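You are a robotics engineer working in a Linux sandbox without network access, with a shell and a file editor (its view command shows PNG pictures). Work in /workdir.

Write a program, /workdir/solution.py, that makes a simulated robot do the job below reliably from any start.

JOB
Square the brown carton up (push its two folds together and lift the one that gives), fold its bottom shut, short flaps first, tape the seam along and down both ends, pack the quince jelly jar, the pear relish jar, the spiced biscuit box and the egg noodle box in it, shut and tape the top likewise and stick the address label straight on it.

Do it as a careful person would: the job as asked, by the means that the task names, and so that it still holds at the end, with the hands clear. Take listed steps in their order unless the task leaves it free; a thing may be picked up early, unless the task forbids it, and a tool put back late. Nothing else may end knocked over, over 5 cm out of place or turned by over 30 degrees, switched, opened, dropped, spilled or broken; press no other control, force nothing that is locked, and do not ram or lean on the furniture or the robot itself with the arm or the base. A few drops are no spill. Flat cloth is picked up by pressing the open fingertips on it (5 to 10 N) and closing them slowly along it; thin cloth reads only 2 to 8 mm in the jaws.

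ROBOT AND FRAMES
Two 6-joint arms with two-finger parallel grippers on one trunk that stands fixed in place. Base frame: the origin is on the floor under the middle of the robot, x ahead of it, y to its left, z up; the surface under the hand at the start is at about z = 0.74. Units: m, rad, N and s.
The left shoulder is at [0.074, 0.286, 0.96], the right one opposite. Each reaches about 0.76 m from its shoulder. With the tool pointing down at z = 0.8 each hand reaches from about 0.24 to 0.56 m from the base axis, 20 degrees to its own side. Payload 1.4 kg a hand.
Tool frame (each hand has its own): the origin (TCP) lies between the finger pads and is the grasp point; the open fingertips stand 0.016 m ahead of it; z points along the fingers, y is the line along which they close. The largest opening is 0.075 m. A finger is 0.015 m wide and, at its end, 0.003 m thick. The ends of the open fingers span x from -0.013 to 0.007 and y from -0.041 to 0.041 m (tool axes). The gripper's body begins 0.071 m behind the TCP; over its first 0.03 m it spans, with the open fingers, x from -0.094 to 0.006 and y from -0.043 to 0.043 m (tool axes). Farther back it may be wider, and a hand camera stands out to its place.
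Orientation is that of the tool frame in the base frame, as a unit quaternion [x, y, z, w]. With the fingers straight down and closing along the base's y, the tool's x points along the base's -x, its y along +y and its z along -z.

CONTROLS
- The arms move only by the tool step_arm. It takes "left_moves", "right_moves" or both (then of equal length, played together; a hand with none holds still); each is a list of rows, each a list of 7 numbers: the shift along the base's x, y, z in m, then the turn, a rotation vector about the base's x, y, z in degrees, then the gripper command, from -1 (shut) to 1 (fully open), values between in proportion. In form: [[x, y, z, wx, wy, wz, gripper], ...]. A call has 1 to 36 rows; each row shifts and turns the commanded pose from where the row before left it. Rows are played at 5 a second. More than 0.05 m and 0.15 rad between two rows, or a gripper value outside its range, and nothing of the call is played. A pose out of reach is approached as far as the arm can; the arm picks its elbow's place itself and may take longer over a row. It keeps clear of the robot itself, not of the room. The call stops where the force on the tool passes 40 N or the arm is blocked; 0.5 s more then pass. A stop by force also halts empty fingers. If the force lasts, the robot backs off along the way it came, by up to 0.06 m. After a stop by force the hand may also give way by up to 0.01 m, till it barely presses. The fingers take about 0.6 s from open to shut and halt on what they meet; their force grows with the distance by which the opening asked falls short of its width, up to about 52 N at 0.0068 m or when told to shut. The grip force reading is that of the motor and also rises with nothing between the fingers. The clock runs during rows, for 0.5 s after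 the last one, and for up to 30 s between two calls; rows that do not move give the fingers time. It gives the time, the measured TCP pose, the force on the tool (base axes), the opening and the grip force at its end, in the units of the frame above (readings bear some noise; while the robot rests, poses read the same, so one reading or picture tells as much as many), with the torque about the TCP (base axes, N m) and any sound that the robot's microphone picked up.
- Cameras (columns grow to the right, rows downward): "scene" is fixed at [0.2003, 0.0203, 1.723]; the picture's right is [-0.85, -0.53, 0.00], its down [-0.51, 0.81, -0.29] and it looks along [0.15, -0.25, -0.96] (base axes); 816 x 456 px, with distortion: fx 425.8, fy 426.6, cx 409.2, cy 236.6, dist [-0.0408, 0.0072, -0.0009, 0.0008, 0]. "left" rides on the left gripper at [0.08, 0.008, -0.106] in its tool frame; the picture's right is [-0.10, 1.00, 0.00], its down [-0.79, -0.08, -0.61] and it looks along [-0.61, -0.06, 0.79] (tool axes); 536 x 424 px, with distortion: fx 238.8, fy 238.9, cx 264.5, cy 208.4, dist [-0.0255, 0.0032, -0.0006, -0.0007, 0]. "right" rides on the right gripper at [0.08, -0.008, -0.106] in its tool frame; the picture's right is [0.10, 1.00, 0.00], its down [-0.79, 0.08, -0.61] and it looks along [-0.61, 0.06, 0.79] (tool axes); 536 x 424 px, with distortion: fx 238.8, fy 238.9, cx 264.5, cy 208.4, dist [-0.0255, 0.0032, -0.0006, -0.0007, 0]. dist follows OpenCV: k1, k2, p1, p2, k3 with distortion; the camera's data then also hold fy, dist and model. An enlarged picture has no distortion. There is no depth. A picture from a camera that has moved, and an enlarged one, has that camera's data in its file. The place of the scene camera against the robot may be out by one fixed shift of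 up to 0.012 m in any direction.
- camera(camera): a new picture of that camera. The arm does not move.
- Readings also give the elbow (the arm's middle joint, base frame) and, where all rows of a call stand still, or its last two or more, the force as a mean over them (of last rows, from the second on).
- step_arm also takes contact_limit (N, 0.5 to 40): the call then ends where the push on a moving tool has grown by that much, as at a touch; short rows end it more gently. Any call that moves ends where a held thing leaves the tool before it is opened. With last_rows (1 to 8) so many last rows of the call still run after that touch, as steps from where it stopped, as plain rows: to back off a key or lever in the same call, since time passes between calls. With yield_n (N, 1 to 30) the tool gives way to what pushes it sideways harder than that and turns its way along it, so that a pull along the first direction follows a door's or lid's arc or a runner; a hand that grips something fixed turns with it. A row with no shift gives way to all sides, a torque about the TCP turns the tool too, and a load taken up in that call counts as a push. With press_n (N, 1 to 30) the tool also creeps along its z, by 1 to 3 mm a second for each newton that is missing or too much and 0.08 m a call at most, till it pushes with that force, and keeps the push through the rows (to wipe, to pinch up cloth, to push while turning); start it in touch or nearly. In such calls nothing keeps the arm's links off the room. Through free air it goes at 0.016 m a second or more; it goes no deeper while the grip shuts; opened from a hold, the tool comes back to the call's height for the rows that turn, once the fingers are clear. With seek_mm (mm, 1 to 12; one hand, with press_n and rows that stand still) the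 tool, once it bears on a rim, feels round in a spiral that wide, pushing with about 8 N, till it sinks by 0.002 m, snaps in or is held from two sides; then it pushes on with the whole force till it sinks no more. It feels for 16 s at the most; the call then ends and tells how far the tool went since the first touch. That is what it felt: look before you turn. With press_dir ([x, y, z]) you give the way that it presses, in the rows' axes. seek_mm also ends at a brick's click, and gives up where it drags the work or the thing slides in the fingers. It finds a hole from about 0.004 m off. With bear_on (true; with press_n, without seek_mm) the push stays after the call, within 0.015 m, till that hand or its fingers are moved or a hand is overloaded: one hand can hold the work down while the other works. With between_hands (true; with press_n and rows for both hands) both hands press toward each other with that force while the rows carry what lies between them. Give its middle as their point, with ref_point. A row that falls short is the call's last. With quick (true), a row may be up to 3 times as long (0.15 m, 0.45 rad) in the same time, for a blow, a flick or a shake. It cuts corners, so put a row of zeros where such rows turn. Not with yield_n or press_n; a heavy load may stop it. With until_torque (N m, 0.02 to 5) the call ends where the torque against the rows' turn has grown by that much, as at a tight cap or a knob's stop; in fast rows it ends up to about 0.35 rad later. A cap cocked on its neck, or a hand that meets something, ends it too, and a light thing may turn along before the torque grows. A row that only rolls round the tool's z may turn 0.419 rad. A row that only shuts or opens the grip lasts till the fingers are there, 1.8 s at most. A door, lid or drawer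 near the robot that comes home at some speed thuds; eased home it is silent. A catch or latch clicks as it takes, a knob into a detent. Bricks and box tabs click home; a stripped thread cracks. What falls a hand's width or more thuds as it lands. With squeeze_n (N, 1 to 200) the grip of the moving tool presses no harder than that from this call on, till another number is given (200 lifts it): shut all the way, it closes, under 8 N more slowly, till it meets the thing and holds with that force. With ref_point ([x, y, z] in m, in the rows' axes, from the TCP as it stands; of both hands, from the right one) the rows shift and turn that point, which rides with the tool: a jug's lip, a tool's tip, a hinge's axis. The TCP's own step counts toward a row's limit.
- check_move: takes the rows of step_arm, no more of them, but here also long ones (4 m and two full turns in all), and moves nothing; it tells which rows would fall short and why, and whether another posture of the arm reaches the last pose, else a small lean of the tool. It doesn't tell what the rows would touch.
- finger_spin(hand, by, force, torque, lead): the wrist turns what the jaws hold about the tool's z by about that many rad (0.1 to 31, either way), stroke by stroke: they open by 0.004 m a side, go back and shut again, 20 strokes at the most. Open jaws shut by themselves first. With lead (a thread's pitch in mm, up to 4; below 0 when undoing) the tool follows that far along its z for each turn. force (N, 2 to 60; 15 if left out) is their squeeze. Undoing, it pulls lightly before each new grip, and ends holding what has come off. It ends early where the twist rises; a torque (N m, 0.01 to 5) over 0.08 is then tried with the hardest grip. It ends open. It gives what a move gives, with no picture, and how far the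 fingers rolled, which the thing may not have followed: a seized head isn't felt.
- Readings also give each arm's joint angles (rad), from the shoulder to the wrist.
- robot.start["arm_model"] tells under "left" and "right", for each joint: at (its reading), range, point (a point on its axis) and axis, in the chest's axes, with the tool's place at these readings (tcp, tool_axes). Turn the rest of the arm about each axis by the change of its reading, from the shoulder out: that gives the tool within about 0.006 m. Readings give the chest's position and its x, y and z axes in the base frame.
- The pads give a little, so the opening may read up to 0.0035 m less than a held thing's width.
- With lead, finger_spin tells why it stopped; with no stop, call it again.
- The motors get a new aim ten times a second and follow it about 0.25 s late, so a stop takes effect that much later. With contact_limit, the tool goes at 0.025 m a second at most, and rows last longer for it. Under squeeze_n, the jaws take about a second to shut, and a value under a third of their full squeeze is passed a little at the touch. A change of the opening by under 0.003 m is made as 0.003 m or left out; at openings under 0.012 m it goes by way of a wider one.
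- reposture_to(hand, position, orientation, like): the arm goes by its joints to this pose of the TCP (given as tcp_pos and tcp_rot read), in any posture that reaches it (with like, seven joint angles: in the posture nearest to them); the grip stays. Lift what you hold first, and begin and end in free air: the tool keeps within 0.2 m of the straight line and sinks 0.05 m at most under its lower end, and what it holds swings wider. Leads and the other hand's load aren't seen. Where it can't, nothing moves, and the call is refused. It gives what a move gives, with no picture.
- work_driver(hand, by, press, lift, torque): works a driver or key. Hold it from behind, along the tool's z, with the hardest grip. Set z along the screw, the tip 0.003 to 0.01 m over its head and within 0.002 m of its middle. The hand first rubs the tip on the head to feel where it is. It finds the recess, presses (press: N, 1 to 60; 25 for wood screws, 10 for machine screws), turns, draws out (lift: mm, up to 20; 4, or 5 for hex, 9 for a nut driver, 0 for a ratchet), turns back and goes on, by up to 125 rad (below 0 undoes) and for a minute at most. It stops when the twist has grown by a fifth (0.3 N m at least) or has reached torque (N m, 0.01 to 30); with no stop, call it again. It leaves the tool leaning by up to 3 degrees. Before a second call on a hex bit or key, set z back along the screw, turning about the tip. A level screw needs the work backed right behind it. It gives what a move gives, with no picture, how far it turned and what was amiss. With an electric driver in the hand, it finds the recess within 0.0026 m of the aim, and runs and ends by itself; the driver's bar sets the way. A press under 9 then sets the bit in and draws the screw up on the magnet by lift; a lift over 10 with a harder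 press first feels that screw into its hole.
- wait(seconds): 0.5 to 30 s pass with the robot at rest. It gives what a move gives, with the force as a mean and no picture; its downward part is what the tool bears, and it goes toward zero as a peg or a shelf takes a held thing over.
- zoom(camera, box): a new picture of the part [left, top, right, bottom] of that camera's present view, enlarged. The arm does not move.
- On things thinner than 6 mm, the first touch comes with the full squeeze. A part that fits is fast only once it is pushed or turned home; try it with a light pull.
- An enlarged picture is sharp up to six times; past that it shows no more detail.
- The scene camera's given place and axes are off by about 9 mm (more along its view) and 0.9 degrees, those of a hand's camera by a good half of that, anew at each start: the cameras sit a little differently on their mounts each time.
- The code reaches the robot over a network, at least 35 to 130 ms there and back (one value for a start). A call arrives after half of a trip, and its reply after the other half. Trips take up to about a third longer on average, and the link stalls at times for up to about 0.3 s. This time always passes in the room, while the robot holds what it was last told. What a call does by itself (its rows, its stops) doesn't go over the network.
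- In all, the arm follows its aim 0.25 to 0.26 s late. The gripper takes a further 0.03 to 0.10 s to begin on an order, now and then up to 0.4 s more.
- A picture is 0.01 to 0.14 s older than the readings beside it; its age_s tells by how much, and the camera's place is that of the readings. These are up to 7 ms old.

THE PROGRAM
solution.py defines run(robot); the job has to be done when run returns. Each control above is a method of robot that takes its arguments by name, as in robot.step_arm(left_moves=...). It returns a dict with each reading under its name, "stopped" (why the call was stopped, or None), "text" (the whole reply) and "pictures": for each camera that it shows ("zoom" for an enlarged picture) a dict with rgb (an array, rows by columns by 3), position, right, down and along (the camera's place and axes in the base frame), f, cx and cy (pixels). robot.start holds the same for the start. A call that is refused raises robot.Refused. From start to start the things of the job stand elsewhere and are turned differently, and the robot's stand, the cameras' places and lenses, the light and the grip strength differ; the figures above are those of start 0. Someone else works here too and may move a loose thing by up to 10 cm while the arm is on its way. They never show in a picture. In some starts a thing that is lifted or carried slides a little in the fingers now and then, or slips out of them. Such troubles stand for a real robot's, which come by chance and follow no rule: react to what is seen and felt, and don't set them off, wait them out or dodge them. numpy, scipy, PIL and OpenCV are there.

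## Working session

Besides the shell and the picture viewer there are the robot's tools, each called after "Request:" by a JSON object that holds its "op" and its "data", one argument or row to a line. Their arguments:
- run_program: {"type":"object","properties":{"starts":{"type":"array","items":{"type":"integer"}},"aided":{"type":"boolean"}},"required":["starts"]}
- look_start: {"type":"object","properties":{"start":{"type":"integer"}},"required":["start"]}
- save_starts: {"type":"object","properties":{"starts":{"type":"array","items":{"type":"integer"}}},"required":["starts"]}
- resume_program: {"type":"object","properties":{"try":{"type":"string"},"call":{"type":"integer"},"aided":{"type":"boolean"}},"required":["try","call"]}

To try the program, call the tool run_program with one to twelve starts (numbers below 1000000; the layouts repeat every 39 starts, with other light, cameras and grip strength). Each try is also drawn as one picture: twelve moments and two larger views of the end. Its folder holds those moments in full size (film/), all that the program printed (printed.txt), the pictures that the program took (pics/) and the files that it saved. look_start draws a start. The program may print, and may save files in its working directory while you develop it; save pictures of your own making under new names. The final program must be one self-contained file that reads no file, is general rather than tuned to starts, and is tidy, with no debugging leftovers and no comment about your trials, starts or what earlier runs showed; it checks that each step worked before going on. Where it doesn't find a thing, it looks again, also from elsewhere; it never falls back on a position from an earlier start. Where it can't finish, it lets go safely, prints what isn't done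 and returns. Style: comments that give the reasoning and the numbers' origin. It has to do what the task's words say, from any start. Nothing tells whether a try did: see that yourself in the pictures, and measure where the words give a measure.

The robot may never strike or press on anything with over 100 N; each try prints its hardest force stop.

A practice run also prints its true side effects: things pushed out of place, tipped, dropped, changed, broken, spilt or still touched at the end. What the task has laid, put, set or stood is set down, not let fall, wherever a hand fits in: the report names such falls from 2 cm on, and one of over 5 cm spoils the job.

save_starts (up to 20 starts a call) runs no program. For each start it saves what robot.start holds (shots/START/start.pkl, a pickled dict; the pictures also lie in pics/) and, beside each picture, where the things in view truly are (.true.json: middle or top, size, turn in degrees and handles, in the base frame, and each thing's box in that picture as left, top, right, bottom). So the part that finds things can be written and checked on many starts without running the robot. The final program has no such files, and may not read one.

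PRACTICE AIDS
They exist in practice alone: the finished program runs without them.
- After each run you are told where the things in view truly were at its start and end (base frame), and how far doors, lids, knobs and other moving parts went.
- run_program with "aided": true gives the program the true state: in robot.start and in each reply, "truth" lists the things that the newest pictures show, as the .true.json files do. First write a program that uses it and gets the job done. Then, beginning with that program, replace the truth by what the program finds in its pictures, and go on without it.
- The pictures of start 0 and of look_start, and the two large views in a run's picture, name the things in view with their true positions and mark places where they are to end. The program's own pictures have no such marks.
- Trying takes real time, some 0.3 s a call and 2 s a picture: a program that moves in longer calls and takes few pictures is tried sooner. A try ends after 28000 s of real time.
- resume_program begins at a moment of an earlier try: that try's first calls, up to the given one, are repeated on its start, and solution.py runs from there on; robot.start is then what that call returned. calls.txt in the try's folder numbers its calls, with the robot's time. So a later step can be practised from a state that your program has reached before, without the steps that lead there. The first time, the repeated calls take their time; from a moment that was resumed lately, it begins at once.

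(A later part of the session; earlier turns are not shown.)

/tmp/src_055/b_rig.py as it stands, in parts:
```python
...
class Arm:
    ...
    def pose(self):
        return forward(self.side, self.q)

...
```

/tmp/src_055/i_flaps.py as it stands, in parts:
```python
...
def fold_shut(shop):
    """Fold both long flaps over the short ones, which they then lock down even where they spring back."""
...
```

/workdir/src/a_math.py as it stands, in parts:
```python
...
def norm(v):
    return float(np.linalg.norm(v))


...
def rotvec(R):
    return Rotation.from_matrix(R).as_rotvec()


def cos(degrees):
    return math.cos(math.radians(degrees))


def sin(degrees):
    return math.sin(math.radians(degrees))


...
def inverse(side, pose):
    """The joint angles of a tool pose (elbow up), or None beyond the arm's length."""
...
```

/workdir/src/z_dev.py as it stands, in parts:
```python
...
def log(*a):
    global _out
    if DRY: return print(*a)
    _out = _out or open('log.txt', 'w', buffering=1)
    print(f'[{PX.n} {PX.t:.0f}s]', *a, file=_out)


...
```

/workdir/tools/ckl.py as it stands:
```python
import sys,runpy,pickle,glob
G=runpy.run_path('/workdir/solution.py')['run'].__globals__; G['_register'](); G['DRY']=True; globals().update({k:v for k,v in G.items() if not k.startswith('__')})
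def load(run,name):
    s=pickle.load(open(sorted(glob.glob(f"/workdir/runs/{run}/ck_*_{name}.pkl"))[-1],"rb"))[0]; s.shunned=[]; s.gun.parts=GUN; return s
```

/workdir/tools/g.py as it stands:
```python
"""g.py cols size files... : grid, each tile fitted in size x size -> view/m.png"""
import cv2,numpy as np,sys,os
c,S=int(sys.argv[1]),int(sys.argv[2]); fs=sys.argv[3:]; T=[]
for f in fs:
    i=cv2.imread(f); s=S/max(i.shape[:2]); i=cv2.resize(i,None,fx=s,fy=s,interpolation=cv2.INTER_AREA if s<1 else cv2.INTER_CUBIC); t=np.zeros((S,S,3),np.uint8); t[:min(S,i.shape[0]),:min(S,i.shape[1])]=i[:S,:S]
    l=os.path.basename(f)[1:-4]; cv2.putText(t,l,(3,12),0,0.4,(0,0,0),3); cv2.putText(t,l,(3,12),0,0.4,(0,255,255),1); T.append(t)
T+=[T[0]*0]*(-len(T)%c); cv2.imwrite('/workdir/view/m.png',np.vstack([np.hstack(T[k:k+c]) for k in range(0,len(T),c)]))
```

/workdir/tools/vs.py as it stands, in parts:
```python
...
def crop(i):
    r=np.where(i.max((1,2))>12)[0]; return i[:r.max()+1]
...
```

```bash
cd /workdir; for s in 055_start101 055_start45; do grep -n -B9 -A0 "no tape came" runs/$s/log.txt | sed -E 's/ [a-z]*t[f]=-?[0-3]( |$)/ /g; s/  +/ /g' | cut -c1-175 | head -12; echo; done; grep -h "SOUND rip" runs/055*/log.txt | grep tape_seam | sed -E 's/.*SOUND//' | sort | uniq -c
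```

```text
285-[921 1389s] NOTE grip l: F=[-1.1 1.4 -6.6] err=[ 5. -2. 2.] w=0.0382 r: F=[-0.2 -0.3 -0.3] err=[3. 1. 1.] w=0.0220 C=[0.344, -0.286, 0.792] yaw=92 tilt=90 bbf=90 btf=88 bw
286-[928 1401s] HELD q=0.42 n=3 slid=[-0.1 -0.4 -2.2] +-[1. 1. 0.7] w=0.0220 F=[ 7.9 -0.3 -2. ] <_held:2911>
287-[930 1401s] SEE q=0.55 n=2 0s d=[-0. -9.] p=[ 0.409 -0.294 0.843] yaw=-88.6 skew=1.0 folds=[90, 90, 90, 90] | C=[0.344, -0.286, 0.792] yaw=92 tilt=90 bbf=90 btf=88 bw=90 f
288-[935 1409s] SOUND rip, snap <roll:2119 tape_seam:2149>
289-[935 1409s] ROLL [ 0.04 0.012 60. 0. -8. ] [ 0.081 -0.055 -0.026] [-1.2 3.2 -7.7]
290-[937 1413s] SOUND rip <tape_seam:2152 carry_out:2751>
291-[939 1423s] ROLL [-0.089 0.012 45. 0. -7. ] [-0.091 -0.005 0.004] [ 0.7 1.6 -5.8]
292-[940 1425s] ROLL [-0.089 0.032 45. 0. 0. ] [-0.089 0.001 0.038] [ 1.1 1.7 -2.8]
293-[943 1433s] NOTE seam l: F=[-0.1 -0. 0.6] err=[-2. -1. -0.] w=0.0382 r: F=[-1.2 -0.1 -2.6] err=[-0. 5. 4.] w=0.0220 C=[0.344, -0.225, 0.792] yaw=90 tilt=90 btf=44 bw=90 ft
294:[943 1433s] TROUBLE Traceback (most recent call last): | File "solution.py", line 2751, in carry_out | step(shop) | ~~~~^^^^^^ | File "solution.py", line 2159, in tape_sea

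255-[854 1322s] FIND the tape gun q=0.52 [ 0.433 -0.505 53.597] moved [-1. 2. 0.] <take_gun:2074>
256-[858 1330s] FIND the tape gun q=0.54 [ 0.432 -0.505 52.586] moved [-1. 0. -1.] <pick_up:2002>
257-[868 1341s] NOTE grip l: F=[-1.6 0.6 -7.1] err=[13. -1. 3.] w=0.0390 r: F=[-0.1 -0.1 -0. ] err=[-1. 1. -1.] w=0.0218 C=[0.366, -0.186, 0.792] yaw=87 tilt=90 bbf=90 btf=85 
258-[875 1353s] HELD q=0.41 n=3 slid=[-0.6 2.9 0.2] +-[1.1 0.8 0.6] w=0.0218 F=[-6.3 0.3 -1.1] <_held:2911>
259-[877 1353s] SEE q=0.52 n=2 0s d=[-11. -11.] p=[ 0.409 -0.203 0.843] yaw=-95.1 skew=-1.7 folds=[90, 90, 90, 90] | C=[0.366, -0.186, 0.792] yaw=87 tilt=90 bbf=90 btf=85 bw=9
260-[881 1360s] ROLL [ 0.04 0.012 60. 0. -8. ] [ 0.11 -0.049 -0.021] [-5.4 -1.3 0.3]
261-[885 1374s] ROLL [-0.089 0.012 45. 0. -7. ] [-0.086 -0.005 0.006] [-0.7 -0.1 -3.8]
262-[886 1376s] ROLL [-0.089 0.032 45. 0. 0. ] [-0.083 0.001 0.038] [ 0.4 -0. -2.7]
263-[889 1383s] NOTE seam l: F=[ 0.2 -0.1 0.1] err=[-1. 0. 0.] w=0.0387 r: F=[-2.1 0.5 -0.8] err=[ 3. -4. 6.] w=0.0218 C=[0.38, -0.127, 0.792] yaw=95 tilt=90 btf=47 ftf=52 lbf
264:[889 1383s] TROUBLE Traceback (most recent call last): | File "solution.py", line 2751, in carry_out | step(shop) | ~~~~^^^^^^ | File "solution.py", line 2159, in tape_sea

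      2  rip <tape_seam:2152 carry_out:2751>
     11  rip, rip <roll:2119 tape_seam:2149>
     11  rip, rip, rip <roll:2119 tape_seam:2154>
      1  rip, snap <roll:2119 tape_seam:2149>
```

```bash
cd /workdir; ls runs/055_start101/k09[234]* runs/055_start45/k08[78]*; python3 tools/g.py 1 1300 runs/055_start101/k0928_held.jpg runs/055_start45/k0875_held.jpg 2>/dev/null; python3 - <<'E'
from PIL import Image
a=[Image.open(f) for f in ('/workdir/runs/055_start101/k0928_held.jpg','/workdir/runs/055_start45/k0875_held.jpg')]
W=max(i.width for i in a); m=Image.new('RGB',(W,640))
for k,i in enumerate(a): m.paste(i.crop((0,0,W,320)),(0,320*k))
m.save('/workdir/view/m.png')
E
grep -h "HELD" runs/055*/log.txt | sed -E 's/.*HELD//; s/  +/ /g' | cut -c1-100 | awk '{print}' | grep -o "F=\[.*\]" | tr '\n' ' '; grep -h "ROLL \[ 0.04 \|ROLL \[0.04 " runs/05[45]*/log.txt | sed -E 's/.*ROLL//; s/  +/ /g' | cut -c28-90 | tr '\n' ';'
```

```text
runs/055_start101/k0921_grip.jpg
runs/055_start101/k0928_held.jpg
runs/055_start101/k0930_fit.jpg
runs/055_start101/k0943_seam.jpg
runs/055_start101/k0944_trouble.jpg
runs/055_start45/k0875_held.jpg
runs/055_start45/k0877_fit.jpg
runs/055_start45/k0889_seam.jpg
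F=[-4.6 -0.2 -0.8] F=[-0.2 0.1 -1.2] F=[ 0.2 0. -1.5] F=[-0.2 0.3 0.2] F=[ 0.2 -0.2 0.3] F=[-1.6 -0.4 3.7] F=[ 0.1 -0.2 0.8] F=[ 7.9 -0.3 -2. ] F=[ 5.5 -0.9 -1.5] F=[-1.9 0.1 -2.3] F=[-1.3 -0.1 -1.9] F=[-1. 0.1 -1.1] F=[ 0.9 0. -1. ] F=[-2.7 -0.1 -0.6] F=[-0.4 -0. 1.1] F=[-0.6 0.1 1.1] F=[ 0.4 0.1 -0.4] F=[-0.3 0. 1.3] F=[-0.6 -0.3 -0.6] F=[ 1.6 0.1 -0.6] F=[ 0.2 0.1 -0.8] F=[ 4.6 0.3 -2.4] F=[-6.9 -0.1 -1. ] F=[-5.1 -0.2 -0.4] F=[-0.5 -0.2 1.9] F=[-0.6 -0.4 1.8] F=[-0.1 -0. 1.8] F=[-0.8 -0.4 2.4] F=[ 6.8 -0. -2.9] F=[-1.4 0.3 -0.9] F=[-0.2 0. -1.5] F=[-2.6 0.1 0.1] F=[-4.9 0.3 0. ] F=[-0.5 0.2 0.7] F=[ 0.1 0.2 -0.1] F=[-0.2 0.1 0.9] F=[-0.3 -0.1 1.1] F=[-6.3 0.3 -1.1] F=[-5.5 -0.6 -0.6] F=[-3.5 0.2 -0.4] F=[-3. 0.3 -0.8] F=[-3.7 0.1 -0.9] F=[ 1.9 -0.2 -1.3] F=[ 1.7 0.1 -1.2] F=[-0.4 -0. 1.3] F=[-0.5 0.1 0.7] F=[0.3 0.4 0. ] F=[-0.6 -0.2 1.9] F=[-2.9 0.2 -0.1] F=[ 4.5 -0.2 -1.6] F=[ 3.8 0. -1.6] F=[ 1.7 -0.4 -1.3] F=[-1.5 0.2 0.3] [ 0.048 -0.004 0.006] [-0.5 -1. -7. ];[ 0.048 -0.004 0.006] [-0.3 -0. -6.3];[ 0.098 -0.032 -0.008] [-2.4 1.7 -4.6];[ 0.045 -0.004 0.007] [ 0.1 -0. -7.1];[ 0.044 -0.005 0.007] [ 0.4 0.8 -8.1];[ 0.043 -0.004 0.007] [ 0.2 0.2 -8.2];[ 0.046 -0.005 0.007] [ 0.4 1.1 -9. ];[ 0.047 -0.009 0.003] [-0.4 -0.1 -5.7];[ 0.05 -0.005 0.004] [-0.5 -0.6 -6.7];[ 0.05 -0.007 0.005] [-0.6 -0.8 -6.4];[ 0.049 -0.007 0.004] [-0.7 -1.2 -6. ];[ 0.046 -0.005 0.004] [-0.2 -0.9 -6.1];[ 0.046 -0.011 0.004] [ 1.3 4.2 -9.7];[ 0.045 -0.01 0.003] [ 1.6 4.2 -10.4];[ 0.042 -0.005 0.004] [-0.3 -0.8 -6.4];[ 0.081 -0.055 -0.026] [-1.2 3.2 -7.7];[ 0.043 -0.007 0.003] [ 0.4 0.9 -8.2];[ 0.049 -0.007 0.004] [-0.3 -0.2 -6.8];[ 0.05 -0.009 0.004] [-0.2 0.4 -7.3];[ 0.051 -0.007 0.004] [-0.5 -0.1 -6.9];[ 0.046 -0.006 0.004] [ 0.1 1. -7.3];[ 0.044 -0.005 0.005] [ 0.3 0.4 -7.9];[ 0.11 -0.049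 -0.021] [-5.4 -1.3 0.3];[ 0.052 -0.005 0.005] [-1.3 -2.9 -5.4];[ 0.047 -0.005 0.006] [-0.3 -0.3 -6.6];[ 0.05 -0.007 0.005] [-0.6 -1. -5.8];[ 0.046 -0.005 0.006] [-0.3 -0.1 -7.7];
```

View /workdir/view/m.png

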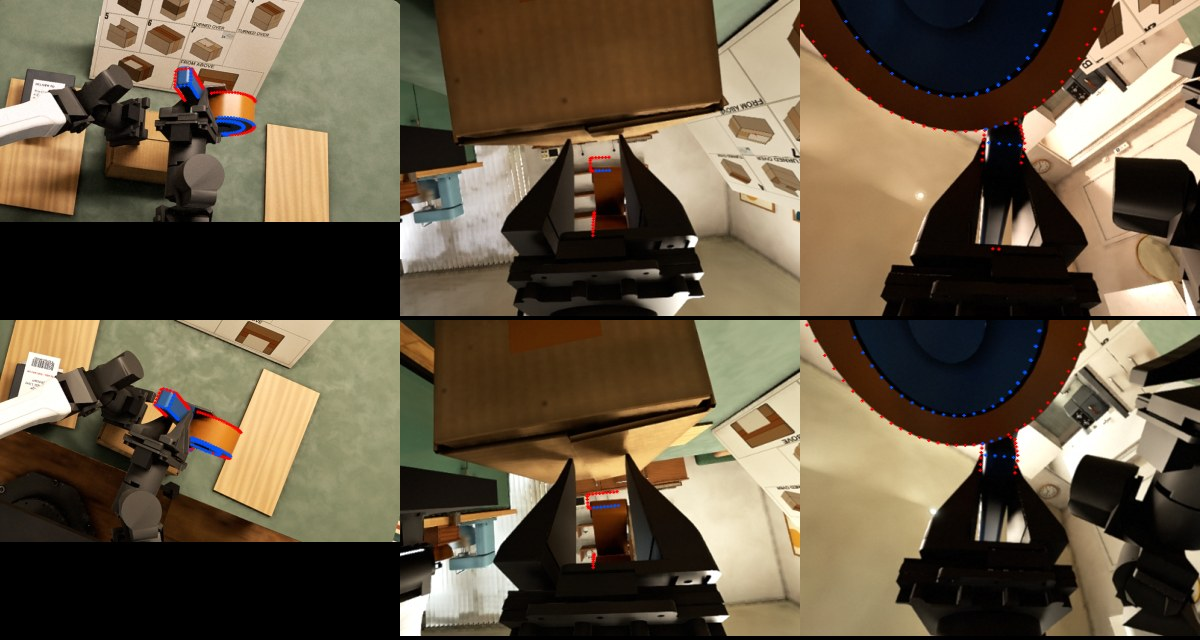

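```bash
cd /workdir; cat > tools/seestat.py <<'E'
import re,glob,sys,collections,numpy as np
D=collections.defaultdict(list)
for f in sorted(sum((glob.glob(f'/workdir/runs/{r}_start*/log.txt') for r in sys.argv[1:]),[])):
    rows=[]; step=0; lines=open(f).read().split('\n'); pend=[]
    for l in lines:
        if '== ck' in l:
            for r in pend: r['step']=l.split()[-1]
            pend=[]
        m=re.search(r'SEE q=([\d.]+) n=(\d+).*? p=\[([^\]]*)\] yaw=([-\d.]+).*C=\[([^\]]*)\] yaw=([-\d]+) tilt=90.*<(\w+):(\d+)>',l)
        if m:
            p=np.array(m[3].split(),float); C=np.array(m[5].split(','),float); a=np.radians(float(m[6])); 
            if p[2]<0.83: continue
            n=np.array([-np.sin(a),np.cos(a)]); c=[C[:2]+s*0.0692*n for s in(1,-1)]; c=min(c,key=lambda c:np.linalg.norm(c-p[:2]))
            r=dict(e=(p[:2]-c)*1000,site=m[7]+':'+m[8],q=float(m[1]),top=p[2]<0.87,step='?'); rows.append(r); pend.append(r)
    if len(rows)<10: continue
    for top in (0,1):
        rs=[r for r in rows if r['top']==top]
        if not rs: continue
        med=np.median([r['e'] for r in rs],0)
        for r in rs: D[r['step'],r['site']].append((*(r['e']-med),r['q']))
for k,v in D.items():
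    v=np.array(v)
    if len(v)>3: print(f'{k[0]:12s}{k[1]:22s} n={len(v):3d} mean={v[:,:2].mean(0).round(1)} sd={v[:,:2].std(0).round(1)} min={v[:,:2].min(0).round()} max={v[:,:2].max(0).round()} q={v[:,2].mean():.2f}')
E
python3 tools/seestat.py 055; grep -h "ROLL \[ *0.05  *0.012" runs/05[45]*/log.txt | sed -E 's/.*ROLL//; s/  +/ /g' | cut -c26-48 | tr '\n' ';'
```

```text
stand_to_foldstand_up:1740          n=  7 mean=[-15.2 -43.1] sd=[2.3 1.9] min=[-20. -47.] max=[-12. -41.] q=0.50
square_up   carton_moved:1497      n= 14 mean=[-16.3 -42.3] sd=[2.1 1.8] min=[-21. -45.] max=[-13. -39.] q=0.51
square_up   square_up:1802         n=  7 mean=[0.2 1.6] sd=[1.2 1.7] min=[-1. -1.] max=[3. 4.] q=0.53
start_folds start_folds:1822       n= 24 mean=[0.1 0.9] sd=[0.7 2.3] min=[-2. -2.] max=[1. 8.] q=0.57
start_folds carton_moved:1497      n= 17 mean=[0.6 1.3] sd=[1.5 2.2] min=[-3. -2.] max=[5. 8.] q=0.54
fold_shut   carton_moved:1497      n= 36 mean=[0.5 0.7] sd=[0.9 2.7] min=[-1. -3.] max=[ 4. 11.] q=0.54
fold_shut   press_shorts:1881      n= 12 mean=[-0.3  0.8] sd=[0.5 2.3] min=[-1. -2.] max=[1. 8.] q=0.61
fold_shut   fold_shut:1934         n= 12 mean=[0.4 0.2] sd=[0.7 2.5] min=[-1. -3.] max=[2. 7.] q=0.54
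fold_shut   fold_shut:1939         n= 12 mean=[0.1 0.5] sd=[0.6 2.6] min=[-1. -2.] max=[1. 8.] q=0.56
fold_shut   seen_flat:1949         n= 12 mean=[0.7 0.4] sd=[0.5 2.6] min=[-0. -3.] max=[1. 7.] q=0.63
tape_seam   bring_gun:2130         n= 13 mean=[ 0.1 -2.3] sd=[3.2 4.3] min=[-11. -10.] max=[4. 7.] q=0.62
tape_seam   seen_flat:1949         n= 14 mean=[0.5 1. ] sd=[0.8 2.3] min=[-1. -2.] max=[2. 8.] q=0.57
tape_end    carton_moved:1497      n= 85 mean=[0.2 0.4] sd=[0.9 2.8] min=[-2. -7.] max=[3. 8.] q=0.49
tape_end    swivel:2267            n= 65 mean=[-0.4 -0. ] sd=[1.2 2.7] min=[-3. -6.] max=[2. 7.] q=0.46
tape_end    bring_gun:2130         n= 20 mean=[0.1 0.4] sd=[0.7 3.4] min=[-2. -5.] max=[1. 9.] q=0.50
tape_end    tape_end:2206          n= 20 mean=[0.2 0.1] sd=[0.8 3.8] min=[-2. -6.] max=[2. 9.] q=0.51
lay_over    carton_moved:1497      n=  5 mean=[0.2 4.2] sd=[0.8 1.8] min=[-1.  1.] max=[1. 6.] q=0.50
stand_to_packstand_up:1740          n=  5 mean=[2.3 0.4] sd=[1.8 2.1] min=[ 0. -1.] max=[5. 4.] q=0.54
pack_next   put_in:2448            n= 20 mean=[2.1 0.3] sd=[2.1 1.9] min=[-1. -2.] max=[5. 4.] q=0.58
start_folds draw_to_work:1770      n=  6 mean=[-0.6  2.9] sd=[0.7 4.2] min=[-2. -2.] max=[1. 9.] q=0.55
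tape_seam   take_stock:2734        n=  8 mean=[0.6 0.1] sd=[0.4 0.3] min=[-0. -0.] max=[1. 1.] q=0.67
tape_seam   take_stock:2737        n=  8 mean=[1.  0.6] sd=[0.2 1. ] min=[ 1. -1.] max=[2. 2.] q=0.56
take_label  take_label:2584        n=  4 mean=[-0.5 -2.9] sd=[1. 2.] min=[-2. -5.] max=[1. 0.] q=0.47
lay_label   lay_label:2625         n=  4 mean=[-0.4 -3. ] sd=[0.4 1.1] min=[-1. -5.] max=[ 0. -2.] q=0.41
press_label seen:2655              n=  8 mean=[-0.7 -2.8] sd=[1.2 1.4] min=[-3. -5.] max=[ 1. -1.] q=0.48
tape_end    take_stock:2734        n= 13 mean=[-0.7  0.1] sd=[0.5 0.5] min=[-1. -1.] max=[0. 1.] q=0.54
tape_end    take_stock:2737        n= 13 mean=[-0.4  0.3] sd=[0.5 0.5] min=[-1. -0.] max=[0. 1.] q=0.54
] [ 0.055 -0.007 0.007];] [ 0.054 -0.005 0.006];] [ 0.052 -0.001 0.009];] [ 0.053 -0.001 0.008];] [ 0.056 -0.005 0.007];] [ 0.052 -0.006 0.007];] [ 0.054 -0.006 0.006];] [ 0.051 -0.002 0.006];] [ 0.058 -0.009 0.001];] [ 0.054 -0.005 0.005];] [ 0.055 -0.004 0.004];] [ 0.056 -0.006 0.005];] [ 0.053 -0.007 0.004];] [ 0.056 -0.006 0.004];] [ 0.057 -0.006 0.005];] [ 0.06 -0.007 0.005] ;] [ 0.054 -0.011 0.002];] [ 0.052 -0.011 0.002];] [ 0.054 -0.011 0.002];] [ 0.049 -0.011 0.002];] [ 0.05 -0.007 0.003] ;] [ 0.049 -0.008 0.002];] [ 0.047 -0.005 0.003];] [ 0.048 -0.007 0.002];] [ 0.054 -0.004 0.005];] [ 0.053 -0.004 0.004];] [ 0.054 -0.008 0.005];] [ 0.056 -0.006 0.005];] [ 0.05 -0.003 0.004] ;] [ 0.053 -0.004 0.004];] [ 0.052 -0.007 0.003];] [ 0.056 -0.005 0.006];] [ 0.055 -0.004 0.007];] [ 0.061 -0.006 0.006];] [ 0.06 -0.006 0.006] ;] [ 0.056 -0.003 0.006];] [ 0.056 -0.003 0.006];] [ 0.058 -0.004 0.006];] [ 0.059 -0.006 0.006];] [ 0.054 -0.003 0.006];
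```

```bash
cd /workdir; python3 tools/g.py 3 520 runs/055_start101/k0264_fit.jpg runs/055_start101/k0271_trouble.jpg runs/055_start101/k0305_trouble.jpg $(ls runs/055_start101/k03[34]*held.jpg | head -1) runs/054_start54/k1252_trouble.jpg; grep -h "NOTE held" runs/05[45]*/log.txt | sed -E 's/.*NOTE held//; s/r: F.*tilt=90//; s/  +/ /g; s/ [a-z]w=[0-9]+//g' | cut -c1-120
```

```text
 l: F=[-1.4 1.9 -6.6] err=[ 6. -2. 1.] w=0.0380 bbf=87 btf=-1 fbf=90 lbf=90 ltf=0 rbf=90
 l: F=[-0.9 1.8 -6.5] err=[ 2. -3. 1.] w=0.0386 bbf=90 btf=88 fbf=90 ftf=90 ltf=90 rbf=90 rtf=90
 l: F=[-0.2 1.7 -2.4] err=[-14. 15. -42.] w=0.0394 bbf=1 fbf=-1 ftf=1 lbf=132 ltf=1 rbf=54
 l: F=[-1.4 1.8 -6.4] err=[ 5. -2. 1.] w=0.0401 bbf=87 btf=-1 fbf=90 lbf=90 ltf=0 rbf=90
 l: F=[-1.5 2. -6.6] err=[ 7. -3. 3.] w=0.0383 bbf=87 btf=-0 fbf=90 lbf=90 ltf=5 rbf=90
 l: F=[-0.2 0. -8.2] err=[2. 0. 3.] w=0.0378 bbf=90 btf=87 fbf=90 ftf=88 ltf=90 rbf=90 rtf=90
 l: F=[ 0.3 0. -8.1] err=[-2. -2. 2.] w=0.0397 bbf=90 btf=90 fbf=90 ftf=90 lbf=90 ltf=90 rbf=90 rtf=90
 l: F=[-1.2 1.6 -6. ] err=[ 0. 2. -3.] w=0.0386 bbf=88 fbf=90 ftf=1 lbf=90 ltf=0 rbf=90
 l: F=[-1.1 0.9 -6.5] err=[ 4. 0. -0.] w=0.0389 bbf=88 btf=-1 fbf=90 lbf=90 ltf=0 rbf=90
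 l: F=[-1.5 1.3 -7. ] err=[7. 1. 0.] w=0.0389 bbf=90 btf=87 fbf=90 ftf=90 ltf=90 rbf=90 rtf=90
 l: F=[-1.8 1.5 -6.6] err=[ 9. 1. -1.] w=0.0379 bbf=87 btf=-1 fbf=90 lbf=90 ltf=-0 rbf=90
 l: F=[-1.5 1.8 -7.3] err=[ 8. -0. -1.] w=0.0385 bbf=90 btf=88 ftf=90 ltf=90 rbf=90 rtf=90
 l: F=[-1.4 2.2 -6.5] err=[ 8. -5. -1.] w=0.0386 bbf=86 btf=-1 fbf=90 lbf=90 ltf=-0 rbf=90
 l: F=[-0.7 1. -7.2] err=[ 3. -1. 1.] w=0.0386 bbf=90 btf=88 fbf=90 ftf=90 ltf=90 rbf=90 rtf=90
 l: F=[-0.3 0.3 -8.4] err=[ 4. -1. 1.] w=0.0374 bbf=88 btf=1 fbf=90 lbf=90 ltf=0 rbf=90
 l: F=[-1.3 1.3 -6.6] err=[ 7. -1. 2.] w=0.0382 bbf=90 btf=87 fbf=90 ftf=90 ltf=90 rbf=90 rtf=90
 l: F=[-0. -0.5 -8.3] err=[2. 0. 1.] w=0.0382 bbf=90 btf=89 fbf=90 ftf=90 ltf=90 rtf=90
 l: F=[-0.8 1.5 -7.2] err=[ 2. -1. 1.] w=0.0390 bbf=89 fbf=90 ftf=2 lbf=90 ltf=0 rbf=90
 l: F=[-1.2 2.1 -6.1] err=[ 4. -3. 1.] w=0.0388 bbf=90 btf=88 fbf=90 ftf=90 ltf=90 rbf=90 rtf=90
 l: F=[-1.3 0.9 -6.5] err=[ 4. 3. -1.] w=0.0388 bbf=87 fbf=90 ftf=2 lbf=90 ltf=0 rbf=90
 l: F=[-1.3 1.4 -6.8] err=[ 6. -1. 1.] w=0.0403 bbf=88 btf=-1 fbf=90 lbf=90 ltf=0 rbf=90
 l: F=[-1.8 2.4 -5.8] err=[ 7. -2. 1.] w=0.0391 bbf=90 btf=87 fbf=90 ftf=90 ltf=90 rbf=90 rtf=90
 l: F=[-1.3 1.3 -6.4] err=[ 5. -1. 3.] w=0.0390 bbf=87 btf=-1 fbf=90 lbf=90 ltf=-0 rbf=90
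 l: F=[-1.7 0.5 -7.1] err=[13. -1. 3.] w=0.0390 bbf=90 btf=86 fbf=90 ftf=90 ltf=90 rbf=90 rtf=90
 l: F=[ 0.1 -0.4 -8.1] err=[-1. 2. 1.] w=0.0378 bbf=90 btf=89 fbf=90 ftf=90 ltf=90 rtf=90
 l: F=[-1.5 1.5 -6. ] err=[ 7. -1. 1.] w=0.0383 bbf=87 btf=-1 fbf=90 lbf=90 ltf=-0 rbf=90
 l: F=[-1.3 1.4 -6.5] err=[ 7. -1. 0.] w=0.0385 bbf=90 btf=88 fbf=90 ftf=90 ltf=90 rbf=90 rtf=90
 l: F=[-1.3 3. -6.6] err=[ 5. -5. 0.] w=0.0381 bbf=87 btf=-0 fbf=90 lbf=90 ltf=0 rbf=90
 l: F=[ 0.1 0.3 -8.2] err=[-1. -1. 0.] w=0.0402 bbf=88 fbf=89 lbf=90 ltf=0 rbf=90
```

View /workdir/view/m.png

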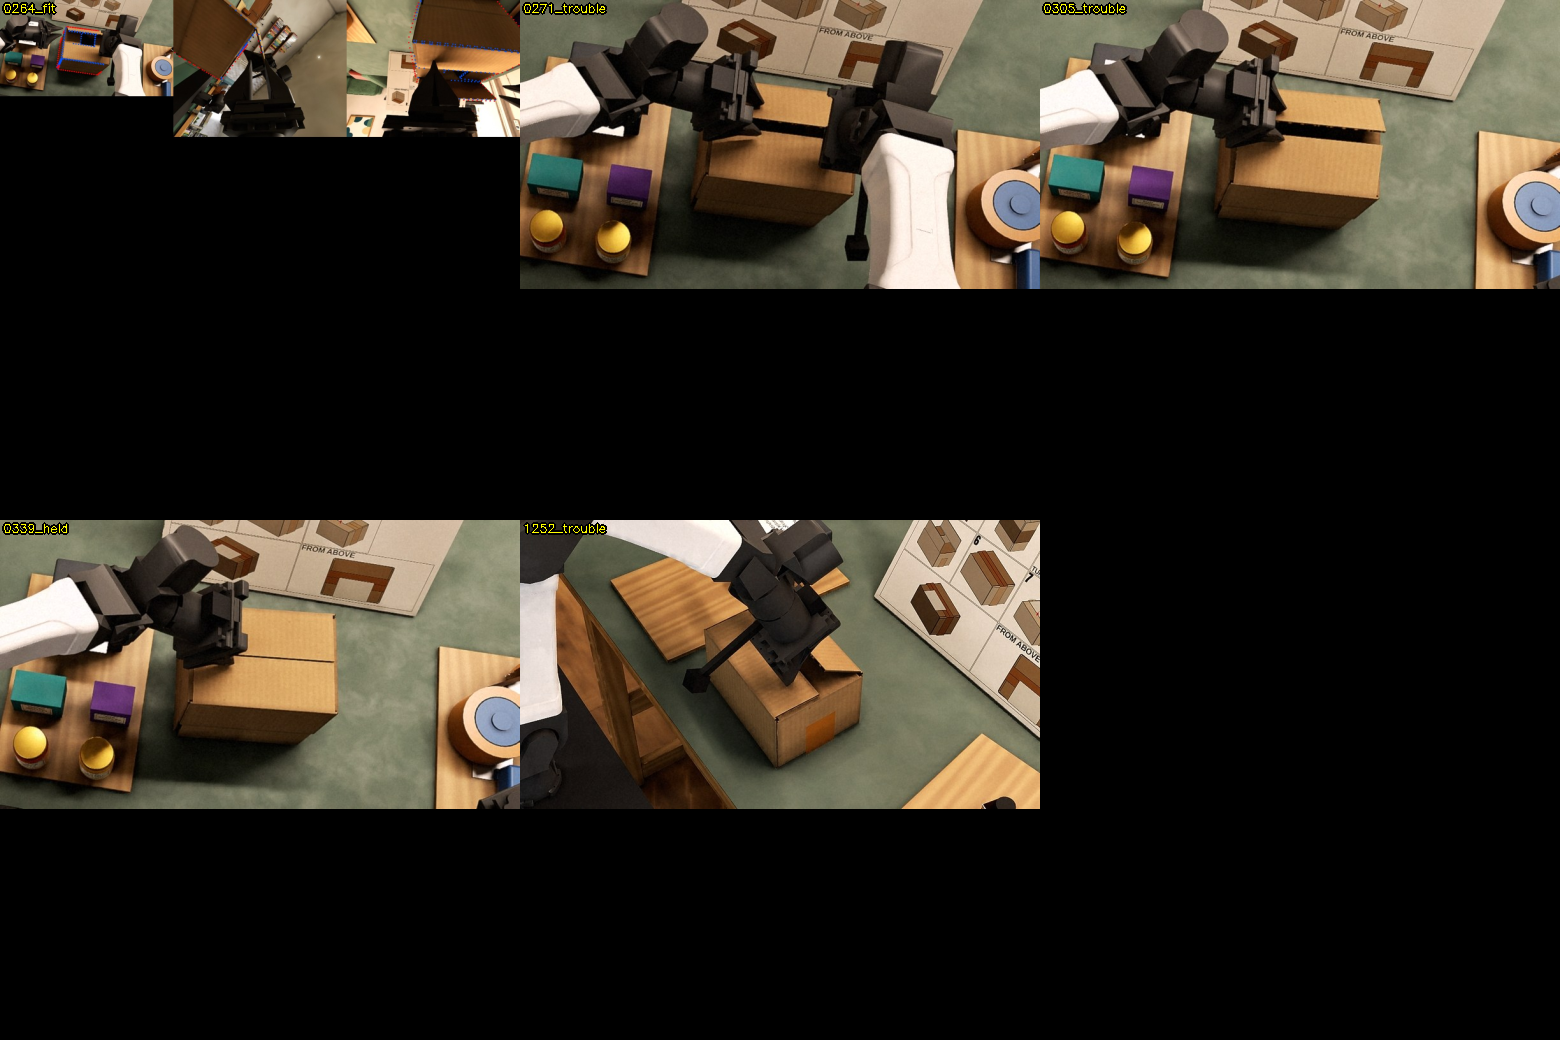

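```bash
cd /workdir; cat > /tmp/t2.py <<'E'
exec(open('/workdir/tools/ckl.py').read())
for f in sorted(glob.glob('/workdir/runs/05[45]*/ck_*fold_shut.pkl')):
    s=pickle.load(open(f,'rb'))[0]; L=s.left
    if not L.force: continue
    print(f.split('/')[3],f.split('_')[2],'err',round(norm(L.aim.p-L.read_pose.p),4),'rot',round(norm(rotvec(L.aim.R@L.read_pose.R.T)),3),'joint',(inverse(-1,L.aim)-L.read).round(2),'tilt',round(math.degrees(math.acos(-L.pose.R[2,2]))))
E
python3 /tmp/t2.py; grep -h "blocked" runs/0[3-5]*/log.txt | grep STOP | sed -E 's/.*stopped in//; s/the commanded.*</</' | sort | uniq -c
```

```text
054_start40 0216 err 0.0719 rot 0.24 joint [0.   0.07 0.04 0.13 0.04 0.  ] tilt 55
054_start40 0881 err 0.0667 rot 0.213 joint [-0.    0.07  0.03  0.11  0.06  0.  ] tilt 55
054_start44 0252 err 0.0703 rot 0.231 joint [0.   0.06 0.04 0.13 0.04 0.  ] tilt 55
054_start54 0422 err 0.0832 rot 0.26 joint [0.   0.07 0.04 0.15 0.02 0.01] tilt 56
054_start57 0244 err 0.069 rot 0.218 joint [0.   0.07 0.03 0.12 0.04 0.  ] tilt 54
054_start64 0248 err 0.0701 rot 0.221 joint [0.01 0.06 0.04 0.1  0.05 0.01] tilt 54
054_start64 0989 err 0.0768 rot 0.24 joint [0.01 0.07 0.03 0.13 0.05 0.02] tilt 55
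054_start67 0230 err 0.0756 rot 0.25 joint [0.01 0.07 0.03 0.14 0.03 0.01] tilt 55
054_start67 0897 err 0.077 rot 0.251 joint [0.01 0.07 0.02 0.15 0.05 0.01] tilt 56
054_start72 0253 err 0.0852 rot 0.266 joint [0.   0.07 0.05 0.14 0.04 0.01] tilt 56
054_start72 0765 err 0.0804 rot 0.235 joint [0.   0.07 0.04 0.12 0.04 0.01] tilt 55
055_start101 0342 err 0.09 rot 0.265 joint [0.   0.08 0.04 0.14 0.03 0.01] tilt 56
055_start101 0905 err 0.089 rot 0.256 joint [0.   0.07 0.05 0.13 0.02 0.01] tilt 55
055_start103 0219 err 0.0812 rot 0.256 joint [0.   0.07 0.04 0.14 0.04 0.01] tilt 65
055_start103 0820 err 0.0795 rot 0.238 joint [-0.    0.07  0.04  0.12  0.04  0.  ] tilt 55
055_start106 0261 err 0.0713 rot 0.227 joint [0.01 0.07 0.03 0.12 0.03 0.01] tilt 54
055_start109 0261 err 0.0673 rot 0.221 joint [0.   0.06 0.04 0.12 0.05 0.  ] tilt 55
055_start109 0907 err 0.0679 rot 0.221 joint [0.   0.06 0.03 0.12 0.04 0.  ] tilt 55
055_start45 0225 err 0.074 rot 0.235 joint [0.   0.06 0.04 0.12 0.04 0.01] tilt 55
055_start45 0851 err 0.074 rot 0.226 joint [0.01 0.06 0.05 0.11 0.03 0.02] tilt 45
055_start79 0211 err 0.0714 rot 0.233 joint [0.   0.07 0.04 0.12 0.04 0.01] tilt 55
055_start79 0820 err 0.0705 rot 0.226 joint [0.01 0.06 0.04 0.11 0.05 0.01] tilt 55
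055_start93 0231 err 0.0984 rot 0.29 joint [-0.    0.07  0.06  0.16  0.03  0.01] tilt 66
      1  row 7 (right hand): the arm was blocked; <cut:2117 tape_end:2185>
      1  row 9 (left hand): the arm was blocked (hand on something outside); <hold_longs:1959 fold_shut:1930>
      1  row 9 (left hand): the arm was blocked (hand on something outside); <hold_longs:1969 fold_shut:1914>
      1  row 9 (left hand): the arm was blocked (hand on something outside); <hold_longs:1969 fold_shut:1940>
```

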